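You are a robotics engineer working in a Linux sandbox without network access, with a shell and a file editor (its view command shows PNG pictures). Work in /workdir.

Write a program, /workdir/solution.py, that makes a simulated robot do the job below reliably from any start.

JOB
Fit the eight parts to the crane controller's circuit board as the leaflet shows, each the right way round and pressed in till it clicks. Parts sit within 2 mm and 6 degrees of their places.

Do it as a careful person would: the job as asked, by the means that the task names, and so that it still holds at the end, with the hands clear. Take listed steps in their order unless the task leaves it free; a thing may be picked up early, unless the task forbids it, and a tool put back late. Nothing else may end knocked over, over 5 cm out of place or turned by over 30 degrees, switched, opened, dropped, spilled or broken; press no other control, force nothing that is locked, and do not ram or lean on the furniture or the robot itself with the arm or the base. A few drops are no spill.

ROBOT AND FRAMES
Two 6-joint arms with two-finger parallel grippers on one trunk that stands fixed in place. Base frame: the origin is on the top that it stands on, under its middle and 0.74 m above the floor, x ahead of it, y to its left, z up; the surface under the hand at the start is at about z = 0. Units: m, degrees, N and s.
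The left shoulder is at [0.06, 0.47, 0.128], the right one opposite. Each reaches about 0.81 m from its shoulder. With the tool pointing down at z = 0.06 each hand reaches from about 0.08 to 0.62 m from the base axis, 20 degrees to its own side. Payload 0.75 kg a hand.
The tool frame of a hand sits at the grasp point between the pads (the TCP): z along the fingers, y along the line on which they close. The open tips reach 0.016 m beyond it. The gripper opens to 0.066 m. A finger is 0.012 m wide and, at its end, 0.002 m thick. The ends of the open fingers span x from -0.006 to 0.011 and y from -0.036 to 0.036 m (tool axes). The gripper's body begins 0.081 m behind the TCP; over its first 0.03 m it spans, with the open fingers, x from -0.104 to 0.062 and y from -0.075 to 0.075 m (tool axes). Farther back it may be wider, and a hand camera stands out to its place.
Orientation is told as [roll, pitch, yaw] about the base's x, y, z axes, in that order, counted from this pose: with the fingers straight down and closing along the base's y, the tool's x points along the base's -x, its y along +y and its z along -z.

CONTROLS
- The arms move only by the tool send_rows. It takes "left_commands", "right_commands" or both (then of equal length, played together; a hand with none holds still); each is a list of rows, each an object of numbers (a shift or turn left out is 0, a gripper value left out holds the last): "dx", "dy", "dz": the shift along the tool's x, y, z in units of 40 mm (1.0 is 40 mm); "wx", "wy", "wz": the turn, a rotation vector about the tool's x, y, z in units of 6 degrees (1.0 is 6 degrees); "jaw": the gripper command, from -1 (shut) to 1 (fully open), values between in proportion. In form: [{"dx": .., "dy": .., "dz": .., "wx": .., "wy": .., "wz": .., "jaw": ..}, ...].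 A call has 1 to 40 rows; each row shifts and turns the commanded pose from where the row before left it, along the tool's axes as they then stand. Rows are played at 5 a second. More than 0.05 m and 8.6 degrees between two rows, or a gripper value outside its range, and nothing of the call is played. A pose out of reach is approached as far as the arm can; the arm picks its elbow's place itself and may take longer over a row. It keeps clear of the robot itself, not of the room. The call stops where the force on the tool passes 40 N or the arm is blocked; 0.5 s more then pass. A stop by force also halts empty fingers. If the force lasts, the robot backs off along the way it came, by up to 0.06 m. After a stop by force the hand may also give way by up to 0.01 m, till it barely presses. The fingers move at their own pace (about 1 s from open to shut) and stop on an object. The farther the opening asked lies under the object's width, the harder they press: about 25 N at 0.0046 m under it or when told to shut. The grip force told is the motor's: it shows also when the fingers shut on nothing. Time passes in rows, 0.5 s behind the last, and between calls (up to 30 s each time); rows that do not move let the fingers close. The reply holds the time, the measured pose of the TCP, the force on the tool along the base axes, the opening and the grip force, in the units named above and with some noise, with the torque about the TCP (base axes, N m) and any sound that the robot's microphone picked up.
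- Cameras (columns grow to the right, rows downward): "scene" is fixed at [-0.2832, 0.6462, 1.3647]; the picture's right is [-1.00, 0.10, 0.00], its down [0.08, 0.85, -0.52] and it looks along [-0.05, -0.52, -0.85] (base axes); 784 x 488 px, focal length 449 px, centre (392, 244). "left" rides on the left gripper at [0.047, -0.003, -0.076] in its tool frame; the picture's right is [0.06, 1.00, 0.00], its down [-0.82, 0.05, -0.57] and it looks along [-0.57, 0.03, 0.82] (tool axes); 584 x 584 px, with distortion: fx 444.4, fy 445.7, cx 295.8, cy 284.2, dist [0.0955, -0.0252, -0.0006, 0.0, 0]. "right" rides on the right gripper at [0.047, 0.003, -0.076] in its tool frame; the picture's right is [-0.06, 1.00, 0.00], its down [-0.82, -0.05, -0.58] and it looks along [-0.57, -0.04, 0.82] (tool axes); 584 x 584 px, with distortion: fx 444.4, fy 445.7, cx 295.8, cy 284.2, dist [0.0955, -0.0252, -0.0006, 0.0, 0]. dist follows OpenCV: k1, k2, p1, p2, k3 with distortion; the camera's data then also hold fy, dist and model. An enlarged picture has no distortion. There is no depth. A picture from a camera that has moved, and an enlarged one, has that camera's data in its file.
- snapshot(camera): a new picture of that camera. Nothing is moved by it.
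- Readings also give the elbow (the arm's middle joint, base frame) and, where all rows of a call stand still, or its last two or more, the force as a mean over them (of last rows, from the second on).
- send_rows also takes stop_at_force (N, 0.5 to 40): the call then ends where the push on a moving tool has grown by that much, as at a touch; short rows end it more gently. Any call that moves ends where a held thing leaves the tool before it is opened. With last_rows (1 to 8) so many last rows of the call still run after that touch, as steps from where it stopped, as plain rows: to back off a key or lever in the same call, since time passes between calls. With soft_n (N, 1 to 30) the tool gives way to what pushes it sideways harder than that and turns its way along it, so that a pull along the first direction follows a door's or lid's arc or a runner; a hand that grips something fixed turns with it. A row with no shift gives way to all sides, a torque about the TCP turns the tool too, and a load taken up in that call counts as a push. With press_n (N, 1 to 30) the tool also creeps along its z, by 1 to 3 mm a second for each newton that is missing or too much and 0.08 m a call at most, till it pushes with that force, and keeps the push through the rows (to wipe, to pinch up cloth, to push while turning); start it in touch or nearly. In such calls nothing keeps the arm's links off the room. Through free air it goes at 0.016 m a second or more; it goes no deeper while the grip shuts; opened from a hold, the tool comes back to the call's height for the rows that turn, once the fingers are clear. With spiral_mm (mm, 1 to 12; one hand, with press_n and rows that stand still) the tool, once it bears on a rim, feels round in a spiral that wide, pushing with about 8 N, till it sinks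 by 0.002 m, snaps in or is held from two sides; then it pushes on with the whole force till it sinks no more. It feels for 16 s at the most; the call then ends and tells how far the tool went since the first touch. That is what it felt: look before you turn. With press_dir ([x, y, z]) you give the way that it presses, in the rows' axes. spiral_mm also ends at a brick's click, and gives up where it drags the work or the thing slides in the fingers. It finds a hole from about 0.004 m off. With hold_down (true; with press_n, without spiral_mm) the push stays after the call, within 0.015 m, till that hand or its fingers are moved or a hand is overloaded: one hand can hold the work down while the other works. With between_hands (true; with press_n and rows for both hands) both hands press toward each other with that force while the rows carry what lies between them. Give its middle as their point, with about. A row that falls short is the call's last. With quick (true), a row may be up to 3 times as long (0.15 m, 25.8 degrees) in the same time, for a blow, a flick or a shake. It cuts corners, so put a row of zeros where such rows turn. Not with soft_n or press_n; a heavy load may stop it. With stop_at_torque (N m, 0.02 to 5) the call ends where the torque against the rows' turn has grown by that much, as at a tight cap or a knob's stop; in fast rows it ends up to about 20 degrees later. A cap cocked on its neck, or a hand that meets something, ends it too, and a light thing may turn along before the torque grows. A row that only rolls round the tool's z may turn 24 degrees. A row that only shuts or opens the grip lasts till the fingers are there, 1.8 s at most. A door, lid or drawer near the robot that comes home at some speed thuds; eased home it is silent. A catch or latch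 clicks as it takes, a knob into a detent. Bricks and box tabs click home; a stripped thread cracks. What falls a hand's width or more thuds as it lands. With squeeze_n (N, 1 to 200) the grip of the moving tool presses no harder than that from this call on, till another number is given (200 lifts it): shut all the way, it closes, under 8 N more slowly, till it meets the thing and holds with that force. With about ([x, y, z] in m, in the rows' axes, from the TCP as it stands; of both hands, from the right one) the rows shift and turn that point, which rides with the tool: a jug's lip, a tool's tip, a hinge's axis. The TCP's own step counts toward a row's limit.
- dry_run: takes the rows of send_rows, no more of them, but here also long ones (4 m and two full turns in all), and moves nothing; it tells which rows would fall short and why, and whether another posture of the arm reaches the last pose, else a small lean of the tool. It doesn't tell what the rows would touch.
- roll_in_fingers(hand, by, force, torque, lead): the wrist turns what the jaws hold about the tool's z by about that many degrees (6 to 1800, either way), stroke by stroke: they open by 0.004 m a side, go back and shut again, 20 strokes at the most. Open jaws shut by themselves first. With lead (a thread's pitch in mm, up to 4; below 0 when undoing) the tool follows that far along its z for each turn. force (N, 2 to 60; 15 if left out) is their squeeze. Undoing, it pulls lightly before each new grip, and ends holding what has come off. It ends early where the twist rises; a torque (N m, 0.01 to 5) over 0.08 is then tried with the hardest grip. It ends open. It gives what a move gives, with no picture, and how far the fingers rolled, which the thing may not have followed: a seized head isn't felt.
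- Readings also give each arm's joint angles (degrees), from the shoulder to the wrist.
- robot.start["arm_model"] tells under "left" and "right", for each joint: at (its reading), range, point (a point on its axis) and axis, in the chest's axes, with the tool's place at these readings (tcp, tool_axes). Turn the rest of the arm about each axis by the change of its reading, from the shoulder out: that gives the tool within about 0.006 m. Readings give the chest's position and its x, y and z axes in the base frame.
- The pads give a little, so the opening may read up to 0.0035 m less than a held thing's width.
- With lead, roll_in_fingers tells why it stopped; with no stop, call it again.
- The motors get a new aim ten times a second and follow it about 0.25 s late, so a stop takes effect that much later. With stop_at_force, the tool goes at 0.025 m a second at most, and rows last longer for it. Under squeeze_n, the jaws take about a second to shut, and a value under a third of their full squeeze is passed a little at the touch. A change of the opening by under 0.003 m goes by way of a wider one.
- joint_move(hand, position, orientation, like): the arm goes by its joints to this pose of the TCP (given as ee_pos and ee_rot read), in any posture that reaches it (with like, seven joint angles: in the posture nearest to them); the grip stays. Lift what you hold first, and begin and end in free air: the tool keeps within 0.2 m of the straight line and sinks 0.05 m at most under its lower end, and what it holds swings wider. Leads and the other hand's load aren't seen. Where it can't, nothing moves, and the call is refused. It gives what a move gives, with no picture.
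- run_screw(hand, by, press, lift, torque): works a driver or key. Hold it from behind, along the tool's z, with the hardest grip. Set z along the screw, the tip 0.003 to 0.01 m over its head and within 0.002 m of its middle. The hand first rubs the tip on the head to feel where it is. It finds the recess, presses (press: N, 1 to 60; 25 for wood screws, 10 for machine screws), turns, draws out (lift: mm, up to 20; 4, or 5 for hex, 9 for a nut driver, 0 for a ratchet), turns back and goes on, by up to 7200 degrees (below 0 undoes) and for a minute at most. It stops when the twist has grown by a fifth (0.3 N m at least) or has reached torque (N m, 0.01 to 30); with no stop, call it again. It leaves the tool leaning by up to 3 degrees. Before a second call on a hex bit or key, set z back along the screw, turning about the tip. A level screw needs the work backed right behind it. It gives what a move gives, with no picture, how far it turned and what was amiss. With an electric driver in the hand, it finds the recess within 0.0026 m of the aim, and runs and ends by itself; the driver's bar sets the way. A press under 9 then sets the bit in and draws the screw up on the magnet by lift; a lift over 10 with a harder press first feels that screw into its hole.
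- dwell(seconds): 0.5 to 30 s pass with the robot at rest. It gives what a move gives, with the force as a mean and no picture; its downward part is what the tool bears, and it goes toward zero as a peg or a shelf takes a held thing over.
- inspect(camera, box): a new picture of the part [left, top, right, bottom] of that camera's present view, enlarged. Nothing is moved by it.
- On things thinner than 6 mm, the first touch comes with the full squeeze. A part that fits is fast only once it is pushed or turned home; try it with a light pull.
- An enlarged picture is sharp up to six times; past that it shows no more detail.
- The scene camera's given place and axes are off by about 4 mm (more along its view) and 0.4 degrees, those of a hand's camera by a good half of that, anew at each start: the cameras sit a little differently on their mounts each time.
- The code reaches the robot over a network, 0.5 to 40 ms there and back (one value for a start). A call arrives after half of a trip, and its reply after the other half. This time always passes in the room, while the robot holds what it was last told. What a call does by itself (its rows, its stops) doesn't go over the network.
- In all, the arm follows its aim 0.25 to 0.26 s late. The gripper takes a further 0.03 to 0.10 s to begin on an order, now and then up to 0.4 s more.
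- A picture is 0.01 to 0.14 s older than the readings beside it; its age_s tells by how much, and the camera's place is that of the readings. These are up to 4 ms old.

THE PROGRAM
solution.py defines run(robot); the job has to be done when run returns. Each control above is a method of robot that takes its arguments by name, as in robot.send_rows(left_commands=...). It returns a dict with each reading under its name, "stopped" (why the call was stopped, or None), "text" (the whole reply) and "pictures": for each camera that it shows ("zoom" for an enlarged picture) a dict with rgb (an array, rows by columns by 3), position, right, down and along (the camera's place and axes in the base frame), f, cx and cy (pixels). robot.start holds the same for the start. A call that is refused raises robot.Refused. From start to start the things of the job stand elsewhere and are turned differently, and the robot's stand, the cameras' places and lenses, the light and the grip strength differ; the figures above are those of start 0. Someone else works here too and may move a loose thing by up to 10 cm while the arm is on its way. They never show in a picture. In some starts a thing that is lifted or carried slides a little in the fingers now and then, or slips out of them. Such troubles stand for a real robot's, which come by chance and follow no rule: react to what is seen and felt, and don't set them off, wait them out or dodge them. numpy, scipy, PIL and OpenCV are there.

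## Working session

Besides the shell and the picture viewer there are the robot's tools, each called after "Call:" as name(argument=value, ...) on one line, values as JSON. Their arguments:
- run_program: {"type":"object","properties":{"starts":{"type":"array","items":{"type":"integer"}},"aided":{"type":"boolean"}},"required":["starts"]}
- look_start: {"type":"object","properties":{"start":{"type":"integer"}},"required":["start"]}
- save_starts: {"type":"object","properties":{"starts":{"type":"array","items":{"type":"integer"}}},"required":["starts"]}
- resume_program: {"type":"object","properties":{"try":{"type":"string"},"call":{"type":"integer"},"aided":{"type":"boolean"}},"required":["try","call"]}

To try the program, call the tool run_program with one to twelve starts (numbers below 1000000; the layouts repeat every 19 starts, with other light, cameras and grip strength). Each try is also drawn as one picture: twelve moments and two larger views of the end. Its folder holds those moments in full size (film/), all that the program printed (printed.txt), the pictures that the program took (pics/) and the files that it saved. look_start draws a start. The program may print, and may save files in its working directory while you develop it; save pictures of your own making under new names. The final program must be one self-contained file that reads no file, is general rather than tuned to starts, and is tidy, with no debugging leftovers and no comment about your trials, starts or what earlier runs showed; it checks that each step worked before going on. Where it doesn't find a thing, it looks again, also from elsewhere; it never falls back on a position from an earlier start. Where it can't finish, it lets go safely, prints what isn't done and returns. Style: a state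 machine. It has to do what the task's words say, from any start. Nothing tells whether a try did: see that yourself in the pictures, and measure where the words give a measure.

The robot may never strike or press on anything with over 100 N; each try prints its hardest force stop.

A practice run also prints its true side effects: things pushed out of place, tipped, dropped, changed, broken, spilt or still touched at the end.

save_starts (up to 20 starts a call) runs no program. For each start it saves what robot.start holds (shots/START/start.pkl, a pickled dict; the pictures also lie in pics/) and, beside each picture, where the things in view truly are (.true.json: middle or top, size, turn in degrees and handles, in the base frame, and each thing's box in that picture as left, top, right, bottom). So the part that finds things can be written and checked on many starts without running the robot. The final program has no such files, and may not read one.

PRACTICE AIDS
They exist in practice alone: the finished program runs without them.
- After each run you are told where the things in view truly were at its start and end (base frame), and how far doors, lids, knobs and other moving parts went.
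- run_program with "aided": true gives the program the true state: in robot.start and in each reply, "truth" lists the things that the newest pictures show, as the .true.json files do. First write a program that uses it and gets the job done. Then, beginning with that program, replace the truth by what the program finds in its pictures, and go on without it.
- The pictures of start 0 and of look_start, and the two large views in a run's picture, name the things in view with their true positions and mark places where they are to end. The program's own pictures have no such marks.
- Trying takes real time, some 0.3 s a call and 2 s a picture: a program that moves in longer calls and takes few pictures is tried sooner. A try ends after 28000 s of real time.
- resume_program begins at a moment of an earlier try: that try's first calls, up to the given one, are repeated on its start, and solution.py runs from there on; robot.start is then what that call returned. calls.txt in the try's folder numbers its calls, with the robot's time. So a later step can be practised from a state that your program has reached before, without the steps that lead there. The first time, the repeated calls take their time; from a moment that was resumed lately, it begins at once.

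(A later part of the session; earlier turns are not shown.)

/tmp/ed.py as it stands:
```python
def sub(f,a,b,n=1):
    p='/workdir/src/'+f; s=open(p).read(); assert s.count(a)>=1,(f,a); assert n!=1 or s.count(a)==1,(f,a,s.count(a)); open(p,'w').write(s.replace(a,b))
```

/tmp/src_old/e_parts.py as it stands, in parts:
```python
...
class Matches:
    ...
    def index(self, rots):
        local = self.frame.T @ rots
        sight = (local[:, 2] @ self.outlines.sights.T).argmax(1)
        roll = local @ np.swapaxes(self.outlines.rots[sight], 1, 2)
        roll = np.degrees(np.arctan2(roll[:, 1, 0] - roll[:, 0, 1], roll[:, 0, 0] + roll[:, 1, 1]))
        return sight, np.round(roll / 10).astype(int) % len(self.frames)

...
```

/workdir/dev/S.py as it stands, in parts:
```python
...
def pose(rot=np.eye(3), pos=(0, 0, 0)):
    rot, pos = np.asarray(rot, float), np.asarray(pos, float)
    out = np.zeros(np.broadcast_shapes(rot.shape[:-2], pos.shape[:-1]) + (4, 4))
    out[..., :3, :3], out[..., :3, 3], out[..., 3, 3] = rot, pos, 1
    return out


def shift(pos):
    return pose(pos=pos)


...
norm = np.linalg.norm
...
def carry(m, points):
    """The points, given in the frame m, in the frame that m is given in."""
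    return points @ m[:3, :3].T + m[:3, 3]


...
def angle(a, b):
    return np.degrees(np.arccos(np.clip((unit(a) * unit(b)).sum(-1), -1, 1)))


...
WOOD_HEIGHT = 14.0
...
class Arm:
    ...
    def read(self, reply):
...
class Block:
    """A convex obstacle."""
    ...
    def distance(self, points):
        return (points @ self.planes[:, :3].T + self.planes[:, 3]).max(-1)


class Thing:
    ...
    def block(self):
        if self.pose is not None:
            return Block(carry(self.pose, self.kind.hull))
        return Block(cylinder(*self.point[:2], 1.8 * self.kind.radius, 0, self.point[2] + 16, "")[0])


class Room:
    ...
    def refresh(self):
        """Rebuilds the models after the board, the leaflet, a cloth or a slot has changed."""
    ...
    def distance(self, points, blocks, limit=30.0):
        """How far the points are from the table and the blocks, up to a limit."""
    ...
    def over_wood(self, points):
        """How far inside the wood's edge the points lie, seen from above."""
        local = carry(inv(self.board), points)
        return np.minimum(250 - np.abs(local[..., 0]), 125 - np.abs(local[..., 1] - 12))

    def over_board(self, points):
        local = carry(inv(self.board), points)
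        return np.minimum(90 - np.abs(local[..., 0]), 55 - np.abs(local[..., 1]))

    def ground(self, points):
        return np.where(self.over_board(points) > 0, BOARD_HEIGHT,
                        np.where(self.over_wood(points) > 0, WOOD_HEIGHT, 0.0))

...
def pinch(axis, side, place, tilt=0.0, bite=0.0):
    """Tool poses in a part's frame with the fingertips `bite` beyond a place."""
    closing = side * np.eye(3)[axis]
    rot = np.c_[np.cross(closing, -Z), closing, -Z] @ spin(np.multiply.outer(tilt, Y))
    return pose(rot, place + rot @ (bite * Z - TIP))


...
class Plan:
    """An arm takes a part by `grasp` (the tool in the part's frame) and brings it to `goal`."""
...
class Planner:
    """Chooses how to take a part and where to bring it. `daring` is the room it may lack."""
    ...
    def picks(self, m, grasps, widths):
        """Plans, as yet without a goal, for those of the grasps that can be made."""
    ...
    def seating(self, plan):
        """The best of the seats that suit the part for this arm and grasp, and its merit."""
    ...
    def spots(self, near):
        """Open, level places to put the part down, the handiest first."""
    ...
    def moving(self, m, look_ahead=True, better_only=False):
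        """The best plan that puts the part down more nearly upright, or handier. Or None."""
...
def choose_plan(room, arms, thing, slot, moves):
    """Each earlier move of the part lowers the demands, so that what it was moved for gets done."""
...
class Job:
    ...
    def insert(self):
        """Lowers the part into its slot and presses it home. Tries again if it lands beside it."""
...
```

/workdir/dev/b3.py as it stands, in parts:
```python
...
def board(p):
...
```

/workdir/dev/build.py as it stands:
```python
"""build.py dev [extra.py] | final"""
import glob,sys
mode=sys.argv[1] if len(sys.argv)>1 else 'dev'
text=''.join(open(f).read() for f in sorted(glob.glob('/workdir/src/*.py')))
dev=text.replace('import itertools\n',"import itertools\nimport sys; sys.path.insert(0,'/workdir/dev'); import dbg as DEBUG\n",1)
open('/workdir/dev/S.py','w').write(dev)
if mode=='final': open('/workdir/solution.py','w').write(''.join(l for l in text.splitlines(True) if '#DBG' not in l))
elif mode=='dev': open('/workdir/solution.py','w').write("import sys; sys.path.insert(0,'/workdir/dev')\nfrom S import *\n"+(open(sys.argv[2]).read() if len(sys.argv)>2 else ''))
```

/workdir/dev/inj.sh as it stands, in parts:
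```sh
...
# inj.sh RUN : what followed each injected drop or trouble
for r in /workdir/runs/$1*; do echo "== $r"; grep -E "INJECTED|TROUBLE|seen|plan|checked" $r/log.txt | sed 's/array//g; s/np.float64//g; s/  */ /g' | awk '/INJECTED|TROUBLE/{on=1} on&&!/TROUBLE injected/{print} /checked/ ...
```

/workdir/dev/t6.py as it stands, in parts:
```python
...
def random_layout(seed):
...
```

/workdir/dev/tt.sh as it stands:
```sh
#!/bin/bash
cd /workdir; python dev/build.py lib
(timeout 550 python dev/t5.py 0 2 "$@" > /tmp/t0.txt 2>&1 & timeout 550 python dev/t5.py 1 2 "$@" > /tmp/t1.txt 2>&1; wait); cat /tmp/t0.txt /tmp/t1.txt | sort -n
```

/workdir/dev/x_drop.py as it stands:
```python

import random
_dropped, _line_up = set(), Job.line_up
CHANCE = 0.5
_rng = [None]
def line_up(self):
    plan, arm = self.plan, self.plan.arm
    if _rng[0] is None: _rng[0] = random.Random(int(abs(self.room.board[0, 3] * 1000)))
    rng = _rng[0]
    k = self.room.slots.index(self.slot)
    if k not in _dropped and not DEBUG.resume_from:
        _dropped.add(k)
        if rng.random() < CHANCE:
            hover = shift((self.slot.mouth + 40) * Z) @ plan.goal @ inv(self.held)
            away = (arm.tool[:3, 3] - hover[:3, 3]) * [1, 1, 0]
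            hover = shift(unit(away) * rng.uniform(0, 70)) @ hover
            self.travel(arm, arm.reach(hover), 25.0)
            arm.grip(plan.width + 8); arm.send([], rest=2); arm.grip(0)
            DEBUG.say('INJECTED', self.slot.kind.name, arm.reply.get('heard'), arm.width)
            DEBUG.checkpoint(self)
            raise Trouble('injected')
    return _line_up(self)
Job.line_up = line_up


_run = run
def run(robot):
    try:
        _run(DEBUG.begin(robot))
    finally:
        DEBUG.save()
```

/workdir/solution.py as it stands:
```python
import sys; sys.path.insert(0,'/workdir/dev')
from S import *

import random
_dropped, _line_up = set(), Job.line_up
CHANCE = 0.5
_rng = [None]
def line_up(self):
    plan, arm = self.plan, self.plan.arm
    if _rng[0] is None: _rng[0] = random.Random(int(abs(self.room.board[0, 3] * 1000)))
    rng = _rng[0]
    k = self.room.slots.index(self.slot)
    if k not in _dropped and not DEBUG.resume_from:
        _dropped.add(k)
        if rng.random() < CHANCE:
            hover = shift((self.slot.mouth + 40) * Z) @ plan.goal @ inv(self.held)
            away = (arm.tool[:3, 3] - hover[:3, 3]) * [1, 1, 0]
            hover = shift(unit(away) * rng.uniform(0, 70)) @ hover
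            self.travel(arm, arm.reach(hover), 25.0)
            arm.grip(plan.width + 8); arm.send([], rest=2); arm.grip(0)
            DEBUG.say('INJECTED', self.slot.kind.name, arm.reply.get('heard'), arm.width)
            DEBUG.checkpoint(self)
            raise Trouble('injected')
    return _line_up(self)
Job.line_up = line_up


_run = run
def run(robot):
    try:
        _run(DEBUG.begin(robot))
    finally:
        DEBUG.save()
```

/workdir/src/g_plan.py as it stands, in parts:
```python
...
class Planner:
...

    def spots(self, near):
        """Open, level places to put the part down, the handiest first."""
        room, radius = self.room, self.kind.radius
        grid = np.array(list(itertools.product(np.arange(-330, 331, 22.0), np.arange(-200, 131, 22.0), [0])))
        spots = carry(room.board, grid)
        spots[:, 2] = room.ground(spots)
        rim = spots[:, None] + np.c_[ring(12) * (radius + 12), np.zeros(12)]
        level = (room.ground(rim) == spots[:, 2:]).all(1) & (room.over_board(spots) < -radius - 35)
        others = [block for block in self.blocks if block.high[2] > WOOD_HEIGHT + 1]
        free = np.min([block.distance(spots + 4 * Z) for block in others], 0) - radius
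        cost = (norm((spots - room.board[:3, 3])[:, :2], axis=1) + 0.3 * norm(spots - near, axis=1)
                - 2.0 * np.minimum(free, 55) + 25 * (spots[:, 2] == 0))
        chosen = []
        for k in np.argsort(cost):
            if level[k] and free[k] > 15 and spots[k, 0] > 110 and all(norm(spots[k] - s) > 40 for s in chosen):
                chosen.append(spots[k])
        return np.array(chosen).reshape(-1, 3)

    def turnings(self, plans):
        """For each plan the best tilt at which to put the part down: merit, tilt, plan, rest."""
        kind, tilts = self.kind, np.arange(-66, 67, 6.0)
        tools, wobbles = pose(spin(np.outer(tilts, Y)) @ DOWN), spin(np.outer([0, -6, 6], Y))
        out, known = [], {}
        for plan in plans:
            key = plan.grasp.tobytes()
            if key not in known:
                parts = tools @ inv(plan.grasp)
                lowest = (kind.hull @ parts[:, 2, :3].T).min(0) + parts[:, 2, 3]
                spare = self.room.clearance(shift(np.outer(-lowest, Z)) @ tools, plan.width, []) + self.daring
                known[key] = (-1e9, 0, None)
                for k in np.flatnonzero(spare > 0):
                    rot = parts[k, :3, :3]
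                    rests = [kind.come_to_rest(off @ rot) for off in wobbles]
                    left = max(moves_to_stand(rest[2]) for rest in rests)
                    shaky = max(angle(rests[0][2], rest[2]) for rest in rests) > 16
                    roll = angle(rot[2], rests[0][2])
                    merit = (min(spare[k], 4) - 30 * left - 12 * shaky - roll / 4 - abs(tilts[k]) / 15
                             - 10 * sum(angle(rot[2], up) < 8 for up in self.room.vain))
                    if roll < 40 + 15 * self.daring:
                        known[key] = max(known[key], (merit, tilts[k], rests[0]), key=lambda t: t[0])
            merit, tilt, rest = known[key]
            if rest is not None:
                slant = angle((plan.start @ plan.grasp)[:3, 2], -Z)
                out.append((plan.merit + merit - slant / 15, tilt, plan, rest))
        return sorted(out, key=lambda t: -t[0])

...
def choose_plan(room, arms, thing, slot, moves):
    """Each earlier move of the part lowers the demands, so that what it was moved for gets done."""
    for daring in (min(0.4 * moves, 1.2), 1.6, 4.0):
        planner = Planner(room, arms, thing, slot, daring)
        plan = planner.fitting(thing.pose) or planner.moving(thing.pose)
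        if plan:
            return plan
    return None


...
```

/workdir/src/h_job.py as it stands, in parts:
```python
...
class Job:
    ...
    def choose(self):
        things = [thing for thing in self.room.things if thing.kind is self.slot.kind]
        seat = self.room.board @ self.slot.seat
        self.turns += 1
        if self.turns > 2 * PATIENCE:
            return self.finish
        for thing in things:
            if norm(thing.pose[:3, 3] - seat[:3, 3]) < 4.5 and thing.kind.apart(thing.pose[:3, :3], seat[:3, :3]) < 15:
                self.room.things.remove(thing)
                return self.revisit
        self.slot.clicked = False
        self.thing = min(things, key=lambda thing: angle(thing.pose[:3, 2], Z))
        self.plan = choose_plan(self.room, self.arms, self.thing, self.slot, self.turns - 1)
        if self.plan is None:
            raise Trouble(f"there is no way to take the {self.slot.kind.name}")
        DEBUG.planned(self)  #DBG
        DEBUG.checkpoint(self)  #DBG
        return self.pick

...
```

```bash
cd /workdir; cat > /tmp/q4.py <<'E'
import sys; sys.path.insert(0,'/workdir/dev')
from t6 import *
def upto(seed,name):
    arms,room=random_layout(seed)
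    for slot in room.slots:
        g=min((x for x in room.things if x.kind is slot.kind),key=lambda t:angle(t.pose[:3,2],Z))
        if slot.kind.name.startswith(name): return arms,room,g,slot
        room.things.remove(g); slot.filled=True; room.refresh()
if __name__=='__main__':
  for seed,name in ((20,'ter'),(104,'ter'),(21,'ter'),(111,'car')):
    arms,room,g,slot=upto(seed,name)
    print(seed,room.board[:2,3].round(),g.point.round())
    for d in (0,4):
        P=Planner(room,arms,g,slot,d); sp=P.spots(g.point)
        if d==0: print([(tuple(carry(inv(room.board),s)[:2].round().astype(int).tolist()),[int(norm((s-a.pivots[1])[:2])) for a in arms]) for s in sp[:16]])
        for a in arms:
            print(d,a.side,[round(P.seating(Plan(a,None,pinch(ax,sd,h*Z),w,w+15,0))[1]) for ax,w,h in slot.kind.grips for sd in(-1,1)])
E
python /tmp/q4.py
```

```text
20 [235. -34.] [284. 115.  25.]
[((-176, 20), [642, 382]), ((-176, 86), [665, 421]), ((-176, -24), [630, 361]), ((-154, -68), [600, 366]), ((-220, 20), [684, 346]), ((-198, -68), [643, 324]), ((-220, 64), [698, 373]), ((-220, -24), [673, 322]), ((176, -2), [311, 701]), ((176, 42), [337, 713]), ((220, -2), [275, 744]), ((198, 86), [351, 749]), ((220, 42), [304, 755]), ((220, -46), [251, 734]), ((-286, 20), [748, 294]), ((-286, -24), [738, 266])]
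0 right [5, 13, 14, 5]
0 left [-305, -295, -296, -305]
4 right [5, 13, 14, 5]
4 left [-305, -295, -296, -305]
104 [289. -37.] [366. 107.  25.]
[((-176, 86), [685, 458]), ((-176, 42), [666, 428]), ((-176, -2), [650, 401]), ((-176, -46), [636, 378]), ((-220, 42), [707, 395]), ((-220, -2), [691, 366]), ((-220, 86), [724, 427]), ((-22, -156), [461, 489]), ((-220, -46), [678, 340]), ((-66, -156), [505, 446]), ((22, -156), [418, 532]), ((-110, -156), [548, 402]), ((66, -156), [375, 576]), ((176, 20), [356, 726]), ((176, -24), [327, 712]), ((154, 64), [403, 722])]
0 right [5, 15, 14, 5]
0 left [-305, -295, -296, -305]
4 right [5, 15, 14, 5]
4 left [-305, -295, -296, -305]
21 [193. -31.] [94. 12. 25.]
[((-176, -24), [624, 343]), ((-176, 20), [633, 359]), ((176, -24), [284, 686]), ((154, -68), [292, 658]), ((176, 20), [304, 694]), ((-154, -68), [596, 353]), ((-220, -24), [667, 301]), ((176, 86), [342, 711]), ((198, -68), [249, 702]), ((220, -24), [244, 729]), ((-154, 64), [624, 399]), ((220, 20), [267, 737]), ((-220, 20), [676, 320]), ((220, 64), [294, 747]), ((-220, -68), [661, 288]), ((-286, -24), [732, 241])]
0 right [5, 12, 15, 5]
0 left [-305, -295, -296, -305]
4 right [5, 12, 15, 5]
4 left [-305, -295, -296, -305]
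111 [294. -32.] [391. 167.  25.]
[((-176, 86), [692, 455]), ((-176, 42), [672, 425]), ((-176, -2), [655, 399]), ((-176, -46), [640, 375]), ((-66, 108), [609, 552]), ((-220, 64), [721, 408]), ((-220, 20), [704, 377]), ((-132, 108), [664, 502]), ((-220, 108), [741, 440]), ((-220, -24), [689, 350]), ((44, 108), [522, 643]), ((-22, -156), [464, 487]), ((-220, -68), [677, 326]), ((-66, -156), [508, 444]), ((22, -156), [421, 531]), ((-110, -156), [551, 401])]
0 right [14, 14, 15, 15]
0 left [-295, -295, -296, -296]
4 right [14, 14, 15, 15]
4 left [-295, -295, -296, -296]
```

```bash
cd /workdir; cat > /tmp/e1.py <<'E'
exec(open('/tmp/ed.py').read())
s=open('/workdir/src/g_plan.py').read()
a=s.index('    def spots(self, near):'); b=s.index('    def turnings(')
s=s[:a]+'''    def spots(self, near):
        """Open, level places to put the part down, the handiest for an arm that can fit it first."""
        room, radius = self.room, self.kind.radius
        grid = np.array(list(itertools.product(np.arange(-330, 331, 22.0), np.arange(-206, 131, 11.0), [0])))
        spots = carry(room.board, grid)
        spots[:, 2] = room.ground(spots)
        level = np.abs(room.over_wood(spots)) - radius
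        others = [block for block in self.blocks if block.high[2] > WOOD_HEIGHT + 1]
        free = np.min([block.distance(spots + 4 * Z) for block in others], 0) - radius
        shoulders = np.array([arm.pivots[1] for arm in self.arms])
        spans = norm(shoulders - (room.board @ self.slot.seat)[:3, 3], axis=1)
        stretch = norm(spots[:, None] - shoulders[spans <= max(spans.min(), 565)], axis=-1).min(1)
        cost = (norm((spots - room.board[:3, 3])[:, :2], axis=1) + 0.3 * norm(spots - near, axis=1)
                - 2.0 * np.minimum(free, 55) + 25 * (spots[:, 2] == 0) + 4 * np.maximum(stretch - 550, 0)
                + 8 * np.maximum(12 - level, 0) + 4 * np.maximum(25 - free, 0))
        chosen = []
        for k in np.argsort(cost):
            if level[k] > 0 and free[k] > 6 and spots[k, 0] > 110 and all(norm(spots[k] - s) > 40 for s in chosen):
                chosen.append(spots[k])
        return np.array(chosen).reshape(-1, 3)

'''+s[b:]
open('/workdir/src/g_plan.py','w').write(s)
sub('h_job.py','''key=lambda thing: angle(thing.pose[:3, 2], Z))''','''key=lambda thing: (self.room.over_board(thing.point) < 0, angle(thing.pose[:3, 2], Z)))''')
E
python /tmp/e1.py; python dev/build.py lib; (timeout 550 python dev/t6.py 1 60 > /tmp/t0.txt 2>&1 & timeout 550 python dev/t6.py 100 160 > /tmp/t1.txt 2>&1; wait); cat /tmp/t0.txt /tmp/t1.txt | wc -l; cat /tmp/t0.txt /tmp/t1.txt | grep -v '\[\] \[\]'
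```

```text
119
1 3 ['mot0:NONE'] [array([-106.,  107.])] 3s
12 3 ['dis39:NONE'] [array([  26., -128.])] 2s
119 5 ['rel89:NONE'] [array([  19., -135.])] 6s
146 2 ['dis123:NONE'] [array([-284.,  147.])] 2s
148 5 ['car89:NONE'] [array([-288.,  129.])] 6s
153 2 ['mot60:NONE'] [array([-286.,  159.])] 4s
```

```bash
cd /workdir; cat > /tmp/q5.py <<'E'
import sys; sys.path.insert(0,'/workdir/dev'); sys.path.insert(0,'/tmp')
from q4 import *
for seed,name in ((1,'mot'),(12,'dis'),(119,'rel'),(146,'dis'),(148,'car'),(153,'mot')):
    arms,room=random_layout(seed)
    for slot in room.slots:
        g=min((x for x in room.things if x.kind is slot.kind),key=lambda t:angle(t.pose[:3,2],Z))
        if slot.kind.name.startswith(name) and choose_plan(room,arms,g,slot,0) is None: break
        room.things.remove(g); slot.filled=True; room.refresh()
    pts=carry(g.pose,g.kind.hull)
    print(seed,room.board[:2,3].round(),g.point.round(),'pole %.0f'%(norm(g.point[:2])-56),'cloth',[round(Block(c).distance(pts).min()) for c in room.cloths],'leaf %.0f'%Block(carry(room.leaflet,LEAFLET)).distance(pts).min(),'things',sorted(round(t.block().distance(pts).min()) for t in room.things if t is not g)[:2],'wood %.0f'%room.over_wood(pts).max())
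    for d in (4,7,10):
        P=Planner(room,arms,g,slot,d); k=g.kind
        grasps=[(grasp,width) for axis,width,across,height in k.holds for side in(-1,1) for grasp in pinch(axis,side,across*np.eye(3)[1-axis]+height*Z,np.arange(-180,180,7.5),3.)]
        pk=P.picks(g.pose,*map(np.array,zip(*grasps))); print('  ',d,len(pk),len(P.turnings(pk)),[round(P.seating(Plan(a,None,pinch(ax,sd,h*Z),w,w+15,0))[1]) for a in arms for ax,w,h in slot.kind.grips for sd in(-1,1)],P.moving(g.pose,False) is not None)
E
python /tmp/q5.py
```

```text
1 [185. -34.] [ 29. -65.  12.] pole 16 cloth [386, 412] leaf 276 things [15, 96] wood -31
   4 0 0 [15, -89, 15, 5, -91, 14, 14, 4] False
   7 0 0 [15, -89, 15, 5, -91, 14, 14, 4] False
   10 2 2 [15, -89, 15, 5, -91, 14, 14, 4] True
12 [188. -32.] [ 60. -59.  14.] pole 28 cloth [379, 382] leaf 244 things [56, 220] wood -2
   4 0 0 [14, -99, 14, 4, -89, 6, 15, 5] False
   7 3 3 [14, -99, 14, 4, -89, 6, 15, 5] True
   10 4 4 [14, -99, 14, 4, -89, 6, 15, 5] True
119 [185. -34.] [ 50. -53.   8.] pole 17 cloth [382, 393] leaf 256 things [223, 287] wood -7
   4 0 0 [10, -88, 15, 5, -97, -91, -90, 0] False
   7 1 1 [10, -88, 15, 5, -97, -91, -90, 0] True
   10 3 3 [10, -88, 15, 5, -97, -91, -90, 0] True
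146 [235. -34.] [385. 249.  12.] pole 402 cloth [625, 9] leaf 22 things [146, 152] wood -16
   4 0 0 [14, -98, 14, 4, 12, 6, 15, 5] False
   7 0 0 [14, -98, 14, 4, 12, 6, 15, 5] False
   10 1 1 [14, -98, 14, 4, 12, 6, 15, 5] True
148 [186. -37.] [315. 251.   8.] pole 347 cloth [643, 20] leaf 69 things [447] wood -30
   4 0 0 [5, 5, 14, 15, -295, -295, -296, -296] False
   7 0 0 [5, 5, 14, 15, -295, -295, -296, -296] False
   10 1 1 [5, 5, 14, 15, -295, -295, -296, -296] True
153 [289. -37.] [450. 248.  12.] pole 457 cloth [633, 15] leaf 17 things [104, 236] wood -24
   4 0 0 [15, 12, 5, 15, -90, 12, 2, 13] False
   7 2 2 [15, 12, 5, 15, -90, 12, 2, 13] True
   10 10 10 [15, 12, 5, 15, -90, 12, 2, 13] True
```

```bash
cd /workdir; cat > /tmp/e1.py <<'E'
exec(open('/tmp/ed.py').read())
sub('g_plan.py','''1.6, 4.0):''','''1.6, 4.0, 8.0):''')
E
python /tmp/e1.py; dev/tt.sh
```

```text
0 dis0:r0(10>11~1)L mot0:l0(0>0~0)R mot179:l108(22>48~0)l0(48>53~5)L rel90:r0(37>53~1)R spe179:r90(22>53~15)l0(52>29~7)R 8s
1 pro179:[16s]l0(29>65~84)L car0:l0(0>0~0)R spe89:r0(14>42~32)R 18s
2 dis179:l123(0>53~2)l0(41>53~28)L mot0:l0(0>0~0)R mot0:l0(0>0~0)R 5s
3 dis5:l0(2>5~1)L mot0:l0(0>0~0)R mot109:r108(18>18~0)l0(56>42~10)R 4s
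4 pro0:l0(0>0~0)L dis0:r0(20>17~1)L 2s
5 dis0:l0(0>0~0)L 1s
6 mot0:l0(0>0~0)R rel90:r90(14>11~2)r0(60>29~0)R 3s
7 dis179:l123(0>53~2)l0(26>59~37)L mot109:l108(33>29~3)r0(41>53~13)R mot109:l108(10>11~0)r0(56>42~10)R rel0:r0(30>29~0)R ter0:r0(7>5~1)R 7s
8 dis179:l123(0>53~2)l0(56>42~25)L mot0:l0(10>11~1)L rel90:l90(6>5~1)r0(45>42~2)R 5s
9 pro0:r0(7>5~1)R dis101:r0(56>36~8)L car89:r0(29>53~5)R 3s
10 dis179:l123(15>42~0)l0(33>53~35)L mot0:l0(0>0~0)R 3s
11 car0:l0(0>0~0)R spe179:r90(30>53~9)r0(37>48~4)R 4s
12 mot0:l0(0>0~0)R mot179:l108(37>29~3)r0(41>53~13)R rel0:r0(19>17~1)R 5s
13 mot0:l0(0>0~0)R 2s
14 pro89:l0(29>53~5)L dis135:l100(1>36~1)l0(47>42~10)L mot109:l0(34>53~20)L 3s
15 pro0:l0(7>5~1)L mot109:l0(41>53~13)R car0:r0(30>29~0)R 3s
16 mot109:l108(3>0~3)l0(48>53~5)L 3s
17 pro40:l0(2>35~1)L mot0:l0(0>0~0)R mot179:l108(22>48~0)l0(33>53~20)L 5s
18 pro40:r0(2>36~1)R mot109:l108(3>0~3)l0(48>42~17)L car0:l0(0>0~0)R 4s
```

```bash
cd /workdir; python - <<'E'
s=open('dev/x_drop.py').read()
s=s.replace("    k = self.room.slots.index(self.slot)\n","""    k = self.room.slots.index(self.slot)
    if k == 3 and 'board' not in _dropped and self.room.board[0, 3] > 270:
        _dropped.add('board'); self.room.board = shift([9, -11, 0]) @ self.room.board; self.room.refresh(); plan.goal = shift([9, -11, 0]) @ plan.goal
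        DEBUG.say('INJECTED board shift')
""").replace("CHANCE = 0.5","CHANCE = 0.45")
open('dev/x_drop2.py','w').write(s)
E
python dev/build.py dev dev/x_drop2.py; rm -rf runs/026*/pics
```

```text
(no output)
```

Call:
run_program(starts=[19,20,26,27,33,36], aided=true)

```text
start 19: the program ran to its end; ended at 932 s after 567 calls; force stops 0; side effects: none; picture: runs/027_start19/film.png
truly, at the start (base frame, m): processor module middle [0.288, 0.1, 0.022], turned -180.0 degrees; display module middle [0.395, -0.012, 0.024], turned -148.0 degrees; motor driver middle [0.201, 0.185, 0.026], turned -158.0 degrees; motor driver middle [0.391, 0.252, 0.012], turned -38.0 degrees; relay middle [0.139, -0.167, 0.009], turned 41.0 degrees; terminal plug middle [0.397, -0.217, 0.025], turned -90.0 degrees; cartridge fuse middle [0.337, -0.178, 0.025], turned -172.0 degrees; speed knob middle [0.464, -0.07, 0.008], turned -21.0 degrees; controller circuit board middle [0.288, -0.035, 0.028], turned -90.0 degrees; circuit kit board middle [0.3, -0.035, 0.009], turned -90.0 degrees; circuit leaflet middle [0.571, -0.05, 0.133], turned -92.0 degrees; teal club t-shirt middle [0.401, 0.381, 0.038], its own corners (two of the hem, then the upper outer ends) [[0.319, 0.394, 0.002], [0.411, 0.408, 0.002], [0.42, 0.281, 0.001], [0.345, 0.457, 0.002]], the middle of its top edge [0.491, 0.322, 0.001], 16% lying open; teal club t-shirt middle [0.404, -0.507, 0.035], its own corners (two of the hem, then the upper outer ends) [[0.43, -0.55, 0.001], [0.393, -0.51, 0.001], [0.429, -0.397, 0.001], [0.438, -0.477, 0.001]], the middle of its top edge [0.423, -0.483, 0.066], 16% lying open
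truly, at the end (base frame, m): processor module middle [0.262, 0.021, 0.033], turned -90.0 degrees; display module middle [0.316, 0.021, 0.035], turned -90.0 degrees; motor driver middle [0.316, -0.034, 0.037], turned -90.0 degrees; motor driver middle [0.292, -0.043, 0.04], turned -91.0 degrees; relay middle [0.139, -0.167, 0.009], turned 41.0 degrees; terminal plug middle [0.397, -0.217, 0.025], turned -90.0 degrees; cartridge fuse middle [0.337, -0.178, 0.025], turned -172.0 degrees; teal club t-shirt middle [0.401, 0.381, 0.038], its own corners (two of the hem, then the upper outer ends) [[0.319, 0.394, 0.002], [0.411, 0.408, 0.002], [0.42, 0.281, 0.001], [0.345, 0.457, 0.002]], the middle of its top edge [0.491, 0.322, 0.001], 16% lying open; teal club t-shirt middle [0.404, -0.507, 0.035], its own corners (two of the hem, then the upper outer ends) [[0.43, -0.55, 0.001], [0.393, -0.51, 0.001], [0.429, -0.397, 0.001], [0.438, -0.477, 0.001]], the middle of its top edge [0.423, -0.483, 0.066], 16% lying open; folded club t-shirt middle [0.09, -0.713, 0.031], turned -89.0 degrees; folded club t-shirt middle [0.098, -0.708, 0.01], turned -91.0 degrees; controller circuit board middle [0.288, -0.035, 0.028], turned -90.0 degrees
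Setback: injected
Setback: the board is not to be seen
Setback: the board is not to be seen
Setback: the board is not to be seen
Setback: the board is not to be seen
Setback: the board is not to be seen
Setback: the board is not to be seen
Setback: the board is not to be seen
Setback: the board is not to be seen
Setback: the board is not to be seen
Setback: the board is not to be seen
Setback: the board is not to be seen
Setback: the board is not to be seen
Setback: the board is not to be seen
Setback: the board is not to be seen
Setback: the board is not to be seen
Not fitted: motor driver, relay, terminal plug, cartridge fuse, speed knob

start 20: the program ran to its end; ended at 760 s after 478 calls; force stops 0; side effects: none; picture: runs/027_start20/film.png
truly, at the start (base frame, m): processor module middle [0.36, 0.0, 0.008], turned -68.0 degrees; display module middle [0.034, 0.169, 0.01], turned 38.0 degrees; relay middle [0.301, -0.215, 0.027], turned 177.0 degrees; terminal plug middle [0.264, -0.197, 0.025], turned 52.0 degrees; speed knob middle [0.337, -0.077, 0.01], turned -85.0 degrees; controller circuit board middle [0.188, -0.035, 0.028], turned -90.0 degrees; circuit kit board middle [0.2, -0.035, 0.009], turned -90.0 degrees; circuit leaflet middle [0.479, -0.036, 0.133], turned -91.0 degrees; teal club t-shirt middle [0.301, 0.381, 0.038], its own corners (two of the hem, then the upper outer ends) [[0.219, 0.394, 0.002], [0.311, 0.408, 0.002], [0.32, 0.281, 0.001], [0.245, 0.457, 0.002]], the middle of its top edge [0.391, 0.322, 0.001], 16% lying open
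truly, at the end (base frame, m): processor module middle [0.161, 0.02, 0.033], turned -90.0 degrees; display module middle [0.215, 0.02, 0.035], turned -90.0 degrees; motor driver middle [0.161, -0.035, 0.037], turned -89.0 degrees; motor driver middle [0.215, -0.035, 0.037], turned -90.0 degrees; relay middle [0.215, -0.074, 0.039], turned -90.0 degrees; terminal plug middle [0.215, -0.107, 0.036], turned -89.0 degrees; cartridge fuse middle [0.161, -0.107, 0.036], turned -90.0 degrees; speed knob middle [0.161, -0.073, 0.04], turned 15.0 degrees; teal club t-shirt middle [0.301, 0.381, 0.038], its own corners (two of the hem, then the upper outer ends) [[0.219, 0.394, 0.002], [0.311, 0.408, 0.002], [0.32, 0.281, 0.001], [0.245, 0.457, 0.002]], the middle of its top edge [0.391, 0.322, 0.001], 16% lying open; teal club t-shirt middle [0.304, -0.506, 0.035], its own corners (two of the hem, then the upper outer ends) [[0.331, -0.55, 0.001], [0.293, -0.51, 0.001], [0.329, -0.396, 0.001], [0.338, -0.477, 0.001]], the middle of its top edge [0.323, -0.483, 0.066], 16% lying open; controller circuit board middle [0.187, -0.035, 0.028], turned -90.0 degrees; circuit kit board middle [0.2, -0.035, 0.009], turned -90.0 degrees; folded club t-shirt middle [-0.01, -0.713, 0.031], turned -89.0 degrees; folded club t-shirt middle [-0.001, -0.708, 0.01], turned -91.0 degrees
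Setback: injected
Setback: injected
Setback: the terminal plug is not where it was
All eight parts are fitted.

start 26: the program ran to its end; ended at 1224 s after 794 calls; force stops 0; side effects: none; picture: runs/027_start26/film.png
truly, at the start (base frame, m): processor module middle [0.143, 0.05, 0.022], turned -21.0 degrees; terminal plug middle [0.086, -0.085, 0.025], turned 60.0 degrees; cartridge fuse middle [0.15, -0.212, 0.025], turned 95.0 degrees; speed knob middle [0.062, -0.251, 0.008], turned -28.0 degrees; teal club t-shirt middle [0.301, 0.331, 0.038], its own corners (two of the hem, then the upper outer ends) [[0.219, 0.344, 0.002], [0.311, 0.358, 0.002], [0.32, 0.231, 0.001], [0.245, 0.407, 0.002]], the middle of its top edge [0.391, 0.272, 0.001], 16% lying open; teal club t-shirt middle [0.304, -0.556, 0.035], its own corners (two of the hem, then the upper outer ends) [[0.331, -0.6, 0.001], [0.293, -0.56, 0.001], [0.329, -0.446, 0.001], [0.338, -0.527, 0.001]], the middle of its top edge [0.323, -0.533, 0.066], 16% lying open; circuit leaflet middle [0.478, -0.111, 0.133], turned -90.0 degrees; track kit board middle [0.265, 0.405, -0.18], turned -90.0 degrees; controller circuit board middle [0.188, -0.085, 0.028], turned -90.0 degrees; circuit kit board middle [0.2, -0.085, 0.009], turned -90.0 degrees
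truly, at the end (base frame, m): processor module middle [0.161, -0.03, 0.033], turned -90.0 degrees; display module middle [0.215, -0.03, 0.035], turned -90.0 degrees; motor driver middle [0.215, -0.086, 0.037], turned -90.0 degrees; motor driver middle [0.161, -0.086, 0.037], turned -90.0 degrees; relay middle [0.215, -0.124, 0.039], turned -90.0 degrees; terminal plug middle [0.215, -0.158, 0.036], turned -90.0 degrees; cartridge fuse middle [0.161, -0.158, 0.036], turned 90.0 degrees; speed knob middle [0.161, -0.124, 0.04], turned -30.0 degrees; teal club t-shirt middle [0.301, 0.331, 0.038], its own corners (two of the hem, then the upper outer ends) [[0.219, 0.344, 0.002], [0.311, 0.358, 0.002], [0.32, 0.231, 0.001], [0.245, 0.407, 0.002]], the middle of its top edge [0.391, 0.272, 0.001], 16% lying open; teal club t-shirt middle [0.304, -0.556, 0.035], its own corners (two of the hem, then the upper outer ends) [[0.331, -0.6, 0.001], [0.293, -0.56, 0.001], [0.329, -0.446, 0.001], [0.338, -0.527, 0.001]], the middle of its top edge [0.323, -0.533, 0.066], 16% lying open; controller circuit board middle [0.187, -0.086, 0.028], turned -90.0 degrees; circuit kit board middle [0.2, -0.085, 0.009], turned -90.0 degrees; circuit leaflet middle [0.478, -0.111, 0.133], turned -90.0 degrees; track kit board middle [0.265, 0.405, -0.18], turned -90.0 degrees
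truly, parts that move: brown carton left bottom flap turns from 90 (shut) to 0 (open) degrees: 0 at the start, 0 to 0 on the way, 0 at the end; brown carton left wall turns from 90 (shut) to 0 (open) degrees: 2 at the start, 2 to 2 on the way, 2 at the end; brown carton front bottom flap turns from 90 (shut) to 0 (open) degrees: 0 at the start, 0 to 0 on the way, 0 at the end
Setback: the right arm fell short
Setback: the right arm fell short
Setback: the right arm fell short
Setback: the right arm fell short
Setback: the right arm fell short
Setback: the right arm fell short
Setback: the right arm fell short
Setback: the right arm fell short
Setback: the right arm fell short
Setback: the right arm fell short
Setback: the right arm fell short
Setback: the right arm fell short
Setback: the right arm fell short
Setback: the right arm fell short
Setback: the right arm fell short
Setback: the right arm fell short
Setback: the right arm fell short
Setback: injected
Setback: injected
Setback: injected
Setback: injected
Setback: injected
All eight parts are fitted.

start 27: the program ran to its end; ended at 754 s after 496 calls; force stops 0; side effects: none; picture: runs/027_start27/film.png
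truly, at the start (base frame, m): processor module middle [0.314, 0.128, 0.022], turned 71.0 degrees; display module middle [0.128, 0.251, 0.01], turned 65.0 degrees; motor driver middle [0.094, 0.065, 0.026], turned -151.0 degrees; motor driver middle [0.355, 0.22, 0.012], turned -92.0 degrees; relay middle [0.037, 0.116, 0.009], turned 24.0 degrees; terminal plug middle [0.306, -0.184, 0.025], turned -39.0 degrees; circuit leaflet middle [0.481, -0.056, 0.133], turned -90.0 degrees; controller circuit board middle [0.188, -0.035, 0.028], turned -90.0 degrees; circuit kit board middle [0.2, -0.035, 0.009], turned -90.0 degrees; teal club t-shirt middle [0.301, 0.381, 0.038], its own corners (two of the hem, then the upper outer ends) [[0.219, 0.394, 0.002], [0.311, 0.408, 0.002], [0.32, 0.281, 0.001], [0.245, 0.457, 0.002]], the middle of its top edge [0.391, 0.322, 0.001], 16% lying open
truly, at the end (base frame, m): processor module middle [0.162, 0.02, 0.033], turned -90.0 degrees; display module middle [0.216, 0.02, 0.035], turned -90.0 degrees; motor driver middle [0.162, -0.035, 0.037], turned -90.0 degrees; motor driver middle [0.216, -0.035, 0.037], turned -90.0 degrees; relay middle [0.216, -0.074, 0.039], turned -90.0 degrees; terminal plug middle [0.215, -0.107, 0.036], turned -90.0 degrees; cartridge fuse middle [0.161, -0.107, 0.036], turned -89.0 degrees; speed knob middle [0.161, -0.073, 0.04], turned -16.0 degrees; teal club t-shirt middle [0.301, 0.381, 0.038], its own corners (two of the hem, then the upper outer ends) [[0.219, 0.394, 0.002], [0.311, 0.408, 0.002], [0.32, 0.281, 0.001], [0.245, 0.457, 0.002]], the middle of its top edge [0.391, 0.322, 0.001], 16% lying open; teal club t-shirt middle [0.304, -0.506, 0.035], its own corners (two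 of the hem, then the upper outer ends) [[0.331, -0.55, 0.001], [0.293, -0.51, 0.001], [0.329, -0.396, 0.001], [0.338, -0.477, 0.001]], the middle of its top edge [0.323, -0.483, 0.066], 16% lying open; controller circuit board middle [0.188, -0.035, 0.028], turned -90.0 degrees; folded club t-shirt middle [-0.01, -0.713, 0.031], turned -89.0 degrees; folded club t-shirt middle [-0.001, -0.708, 0.01], turned -91.0 degrees; circuit kit board middle [0.2, -0.035, 0.009], turned -90.0 degrees
Setback: injected
Setback: injected
Setback: injected
All eight parts are fitted.

start 33: the program ran to its end; ended at 988 s after 623 calls; force stops 0; side effects: none; picture: runs/027_start33/film.png
truly, at the start (base frame, m): processor module middle [0.161, 0.128, 0.013], turned 89.0 degrees; display module middle [0.464, 0.075, 0.018], turned -171.0 degrees; motor driver middle [0.441, 0.178, 0.012], turned -108.0 degrees; terminal plug middle [0.197, -0.132, 0.025], turned -84.0 degrees; cartridge fuse middle [0.247, -0.302, 0.011], turned -17.0 degrees; speed knob middle [0.364, -0.181, 0.021], turned -41.0 degrees; controller circuit board middle [0.288, -0.035, 0.028], turned -90.0 degrees; circuit kit board middle [0.3, -0.035, 0.009], turned -90.0 degrees; circuit leaflet middle [0.573, -0.026, 0.133], turned -88.0 degrees; teal club t-shirt middle [0.401, 0.381, 0.038], its own corners (two of the hem, then the upper outer ends) [[0.319, 0.394, 0.002], [0.411, 0.408, 0.002], [0.42, 0.281, 0.001], [0.345, 0.457, 0.002]], the middle of its top edge [0.491, 0.322, 0.001], 16% lying open; teal club t-shirt middle [0.404, -0.506, 0.035], its own corners (two of the hem, then the upper outer ends) [[0.431, -0.55, 0.001], [0.393, -0.51, 0.001], [0.429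, -0.396, 0.001], [0.438, -0.477, 0.001]], the middle of its top edge [0.423, -0.483, 0.066], 16% lying open
truly, at the end (base frame, m): processor module middle [0.262, 0.02, 0.033], turned -90.0 degrees; display module middle [0.316, 0.02, 0.035], turned -90.0 degrees; motor driver middle [0.289, 0.015, 0.036], turned -171.0 degrees; motor driver middle [0.269, -0.048, 0.037], turned -91.0 degrees; terminal plug middle [0.197, -0.132, 0.025], turned -84.0 degrees; cartridge fuse middle [0.247, -0.302, 0.011], turned -17.0 degrees; speed knob middle [0.364, -0.181, 0.021], turned -41.0 degrees; teal club t-shirt middle [0.401, 0.381, 0.038], its own corners (two of the hem, then the upper outer ends) [[0.319, 0.394, 0.002], [0.411, 0.408, 0.002], [0.42, 0.281, 0.001], [0.345, 0.457, 0.002]], the middle of its top edge [0.491, 0.322, 0.001], 16% lying open; teal club t-shirt middle [0.404, -0.506, 0.035], its own corners (two of the hem, then the upper outer ends) [[0.431, -0.55, 0.001], [0.393, -0.51, 0.001], [0.429, -0.396, 0.001], [0.438, -0.477, 0.001]], the middle of its top edge [0.423, -0.483, 0.066], 16% lying open; folded club t-shirt middle [0.09, -0.713, 0.031], turned -89.0 degrees; folded club t-shirt middle [0.099, -0.708, 0.01], turned -91.0 degrees; controller circuit board middle [0.288, -0.035, 0.028], turned -90.0 degrees
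truly, parts that move: brown carton back bottom flap turns from 90 (shut) to 0 (open) degrees: 0 at the start, 0 to 0 on the way, 0 at the end
Setback: injected
Setback: injected
Setback: injected
Setback: the board is not to be seen
Setback: the board is not to be seen
Setback: the board is not to be seen
Setback: the board is not to be seen
Setback: the board is not to be seen
Setback: the board is not to be seen
Setback: the board is not to be seen
Setback: the board is not to be seen
Setback: the board is not to be seen
Setback: the board is not to be seen
Setback: the board is not to be seen
Setback: the board is not to be seen
Setback: the board is not to be seen
Setback: the board is not to be seen
Not fitted: motor driver, relay, terminal plug, cartridge fuse, speed knob

start 36: the program ran to its end; ended at 1055 s after 658 calls; force stops 0; side effects: none; picture: runs/027_start36/film.png
truly, at the start (base frame, m): processor module middle [0.435, 0.055, 0.014], turned -107.0 degrees; display module middle [0.397, 0.227, 0.011], turned -75.0 degrees; motor driver middle [0.132, 0.162, 0.012], turned -171.0 degrees; motor driver middle [0.303, 0.188, 0.026], turned -131.0 degrees; relay middle [0.2, -0.065, 0.027], turned 68.0 degrees; terminal plug middle [0.2, -0.01, 0.025], turned -94.0 degrees; cartridge fuse middle [0.369, -0.181, 0.025], turned 130.0 degrees; speed knob middle [0.356, -0.268, 0.021], turned 132.0 degrees; controller circuit board middle [0.288, -0.035, 0.028], turned -90.0 degrees; circuit kit board middle [0.3, -0.035, 0.009], turned -90.0 degrees; circuit leaflet middle [0.58, 0.008, 0.133], turned -89.0 degrees; teal club t-shirt middle [0.401, 0.381, 0.038], its own corners (two of the hem, then the upper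 outer ends) [[0.319, 0.394, 0.002], [0.411, 0.408, 0.002], [0.42, 0.281, 0.001], [0.345, 0.457, 0.002]], the middle of its top edge [0.491, 0.322, 0.001], 16% lying open; teal club t-shirt middle [0.404, -0.506, 0.035], its own corners (two of the hem, then the upper outer ends) [[0.431, -0.55, 0.001], [0.393, -0.51, 0.001], [0.429, -0.396, 0.001], [0.438, -0.477, 0.001]], the middle of its top edge [0.423, -0.483, 0.066], 16% lying open
truly, at the end (base frame, m): processor module middle [0.262, 0.02, 0.033], turned -90.0 degrees; display module middle [0.316, 0.02, 0.035], turned -90.0 degrees; motor driver middle [0.271, -0.046, 0.037], turned -90.0 degrees; motor driver middle [0.316, -0.035, 0.037], turned -90.0 degrees; relay middle [0.2, -0.065, 0.027], turned 68.0 degrees; terminal plug middle [0.2, -0.01, 0.025], turned -94.0 degrees; cartridge fuse middle [0.369, -0.181, 0.025], turned 130.0 degrees; speed knob middle [0.302, -0.21, 0.021], turned 130.0 degrees; teal club t-shirt middle [0.401, 0.381, 0.038], its own corners (two of the hem, then the upper outer ends) [[0.319, 0.394, 0.002], [0.411, 0.408, 0.002], [0.42, 0.281, 0.001], [0.345, 0.457, 0.002]], the middle of its top edge [0.491, 0.322, 0.001], 16% lying open; teal club t-shirt middle [0.404, -0.506, 0.035], its own corners (two of the hem, then the upper outer ends) [[0.431, -0.55, 0.001], [0.393, -0.51, 0.001], [0.429, -0.396, 0.001], [0.438, -0.477, 0.001]], the middle of its top edge [0.423, -0.483, 0.066], 16% lying open; folded club t-shirt middle [0.09, -0.713, 0.031], turned -89.0 degrees; folded club t-shirt middle [0.099, -0.708, 0.01], turned -91.0 degrees; controller circuit board middle [0.288, -0.035, 0.028], turned -90.0 degrees
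Setback: the board is not to be seen
Setback: the board is not to be seen
Setback: the board is not to be seen
Setback: the board is not to be seen
Setback: the board is not to be seen
Setback: the board is not to be seen
Setback: the board is not to be seen
Setback: the board is not to be seen
Setback: the board is not to be seen
Setback: the board is not to be seen
Setback: the board is not to be seen
Setback: the board is not to be seen
Setback: the board is not to be seen
Setback: the board is not to be seen
Setback: the board is not to be seen
Not fitted: motor driver, relay, terminal plug, cartridge fuse, speed knob
```

```bash
cd /workdir; grep -n -v -e push runs/027_start26/log.txt | sed 's/array//g; s/np.float64//g; s/  */ /g' | awk '/short/&&!f{f=NR} {l[NR]=$0} END{for(i=f-6;i<f+45;i++) print l[i]}' | cut -c1-200
```

```text
52:[95 186s] -- examine
53:[99 192s] seen [('speed ', 202, 127, 0.68)] (([ 60., -252., 8.]), 107, 0, 'low 0.2') TRUE ('speed ', ([ 62., -251., 8.]), -28.0, 0)
54:[99 192s] -- take_stock
55:[99 192s] -- choose
56:[99 192s] plan processor module right fits width 26 41 slant 0 0 
57:[99 192s] -- pick
58:[100 197s] short ["row 11 (row 11: the arm would meet the robot's body; short by 0.011 m and 6.0 degrees)"]
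59:[100 197s] short [ 82.02 38.51 61.86 -1.33 78.74 -79.65] [101.1 17.68 97.83 -11.45 74.58 44.09]
60:[101 198s] TROUBLE the right arm fell short 
61:[101 198s] -- recover
62:[102 199s] short ["row 3 (row 3: the arm would meet the robot's body; short by 0.006 m and 0.0 degrees)"]
63:[102 199s] -- take_stock
64:[102 199s] -- examine
65:[103 200s] short ["row 1 (row 1: the arm would meet the robot's body; short by 0.036 m and 0.0 degrees)"]
66:[103 200s] short [81.09 40.65 53.41 5.13 93.02 37.97] [102.06 17.04 97.63 -12.06 76.39 50.51]
67:[104 201s] TROUBLE the right arm fell short
68:[105 202s] short ["row 1 (row 1: the arm would meet the robot's body; short by 0.037 m and 4.0 degrees)"]
69:[105 202s] short [ 28.18 -37.92 118.18 -1.67 99.2 25.12] [102.03 17.03 97.49 -11.99 76.44 50.44]
70:[106 202s] TROUBLE the right arm fell short
71:[107 203s] short ["row 1 (row 1: the arm would meet the robot's body; short by 0.034 m and 0.0 degrees)"]
72:[107 203s] short [80.35 37.93 58.28 8.63 81.64 96.01] [102.05 16.99 97.45 -12.06 76.73 50.33]
73:[108 204s] TROUBLE the right arm fell short
74:[109 205s] short ["row 1 (row 1: the arm would meet the robot's body; short by 0.04 m and 4.0 degrees)"]
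75:[109 205s] short [ 28.18 -37.92 118.18 -1.67 99.2 25.12] [102.05 16.94 97.42 -12.06 76.66 50.34]
76:[110 206s] TROUBLE the right arm fell short
77:[110 206s] -- take_stock
78:[110 206s] -- examine
79:[111 206s] short ["row 1 (row 1: the arm would meet the robot's body; short by 0.038 m and 0.0 degrees)"]
80:[111 206s] short [78.96 24.8 81.22 -1.22 68.46 -4.17] [102.04 16.96 97.31 -12.06 76.75 50.32]
81:[112 207s] TROUBLE the right arm fell short
82:[113 208s] short ["row 1 (row 1: the arm would meet the robot's body; short by 0.038 m and 4.0 degrees)"]
83:[113 208s] short [ 28.18 -37.92 118.18 -1.67 99.2 25.12] [102. 16.91 97.3 -11.83 76.87 50.26]
84:[114 209s] TROUBLE the right arm fell short
85:[115 210s] short ["row 1 (row 1: the arm would meet the robot's body; short by 0.036 m and 0.0 degrees)"]
86:[115 210s] short [77.62 38.5 56.69 8.41 86.57 73.81] [102.03 16.87 97.27 -11.9 76.88 50.31]
87:[116 210s] TROUBLE the right arm fell short
88:[117 211s] short ["row 1 (row 1: the arm would meet the robot's body; short by 0.039 m and 4.0 degrees)"]
89:[117 211s] short [ 28.18 -37.92 118.18 -1.67 99.2 25.12] [101.99 16.86 97.19 -11.83 76.88 50.24]
90:[118 212s] TROUBLE the right arm fell short
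91:[118 212s] -- take_stock
92:[118 212s] -- search
93:[118 212s] -- survey
94:[119 213s] short ["row 1 (row 1: the arm would meet the robot's body; short by 0.038 m and 4.0 degrees)"]
95:[119 213s] short [ 28.18 -37.92 118.18 -1.67 99.2 25.12] [102.03 16.83 97.16 -11.9 76.88 50.31]
96:[120 214s] TROUBLE the right arm fell short
97:[121 214s] short ["row 1 (row 1: the arm would meet the robot's body; short by 0.035 m and 0.0 degrees)"]
98:[121 214s] short [ 64.03 33.33 42.39 -12.69 87.06 -148.94] [102.02 16.84 97.09 -11.9 76.94 50.29]
99:[122 215s] TROUBLE the right arm fell short
100:[123 216s] short ["row 1 (row 1: the arm would meet the robot's body; short by 0.037 m and 4.0 degrees)"]
101:[123 216s] short [ 28.18 -37.92 118.18 -1.67 99.2 25.12] [101.97 16.7 97.18 -11.83 76.78 50.34]
102:[124 217s] TROUBLE the right arm fell short
```

```bash
cd /workdir; grep -v -e push runs/027_start36/log.txt | sed 's/array//g; s/np.float64//g; s/  */ /g' | awk '/INJECTED/&&!f{f=NR} {l[NR]=$0} END{for(i=f;i<f+30;i++) print l[i]}' | cut -c1-160; cat dev/mv.py
```

```text
[274 425s] INJECTED board shift
[281 435s] held 0.66 278.06 [ 0.3 0.77 -0.01 0.28 -0.15 -0.39]
[281 435s] board 0.09 414 [-0.02 0. -0.11 -3.26 0.03 2.7 ]
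[281 435s] TROUBLE the board is not to be seen 
[281 435s] -- recover
[282 438s] -- put_down
[284 445s] down [-0.29 -0.15 -0.22 0.78 -3.77 4.17] [ 0.1 -1.9 2.9]
[287 448s] -- take_stock
[287 448s] -- examine
[291 453s] seen [('motor ', 414, 34, 0.69)] (([293., 126., 25.]), 90, 0, 'low 13.0') TRUE ('motor ', ([290., 126., 26.]), 90.0, 0)
[291 453s] -- take_stock
[291 453s] -- choose
[291 453s] plan motor driver left fits width 14 29 slant 0 0 
[291 453s] -- pick
[293 458s] relocated 0.82 442.63 [-0.04 -0.21 -0.16 0.18 0.24 -0.98]
[295 461s] reach [ 0.47 -1.23 -0.9 ] [ 0.5 -1.3 2.6]
[296 463s] gripped 13.00 14
[298 464s] held 0.81 285.82 [ 0.26 -0.07 -0.09 -0.11 0.07 0.25]
[298 464s] -- line_up
[307 480s] held 0.69 279.18 [ 0.14 0.65 0.02 0.35 -0.12 -0.32]
[307 480s] board 0.08 441 [-0.01 0.02 -0.13 -3.45 0.27 2.33]
[307 480s] TROUBLE the board is not to be seen 
[307 480s] -- recover
[308 482s] -- put_down
[310 489s] down [-0.08 -0.34 0.18 1.93 0.73 2.88] [ 1.3 -3. 12.2]
[313 492s] -- take_stock
[313 492s] -- examine
[317 496s] seen [('motor ', 415, 38, 0.7)] (([294., 130., 25.]), 90, 0, 'low 13.1') TRUE ('motor ', ([291., 130., 26.]), 90.0, 0)
[317 496s] -- take_stock
[317 496s] -- choose
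import sys,glob,pickle,numpy as np
np.set_printoptions(precision=1,suppress=True,linewidth=220)
d=pickle.load(open(glob.glob('/workdir/runs/%s*/dbg.pkl'%sys.argv[1])[0],'rb'))
for m in d['moves']:
    if int(sys.argv[2])<=m['call']<=int(sys.argv[3]):
        r=m['r']; s=m['side']
        print(m['call'],s[0],m['n'],np.array(r[s+'_ee_pos'])*1000,r[s+'_ft_force'],'w%.1f'%(r[s+'_gripper_width']*1000),'q',m['q'],'cmd-q',(m['cmd']-m['q']),r.get('heard') or '',{k:str(v)[:200] for k,v in r.items() if 'reach' in k or 'keep' in k or (k=='stopped' and v)} or '')
```

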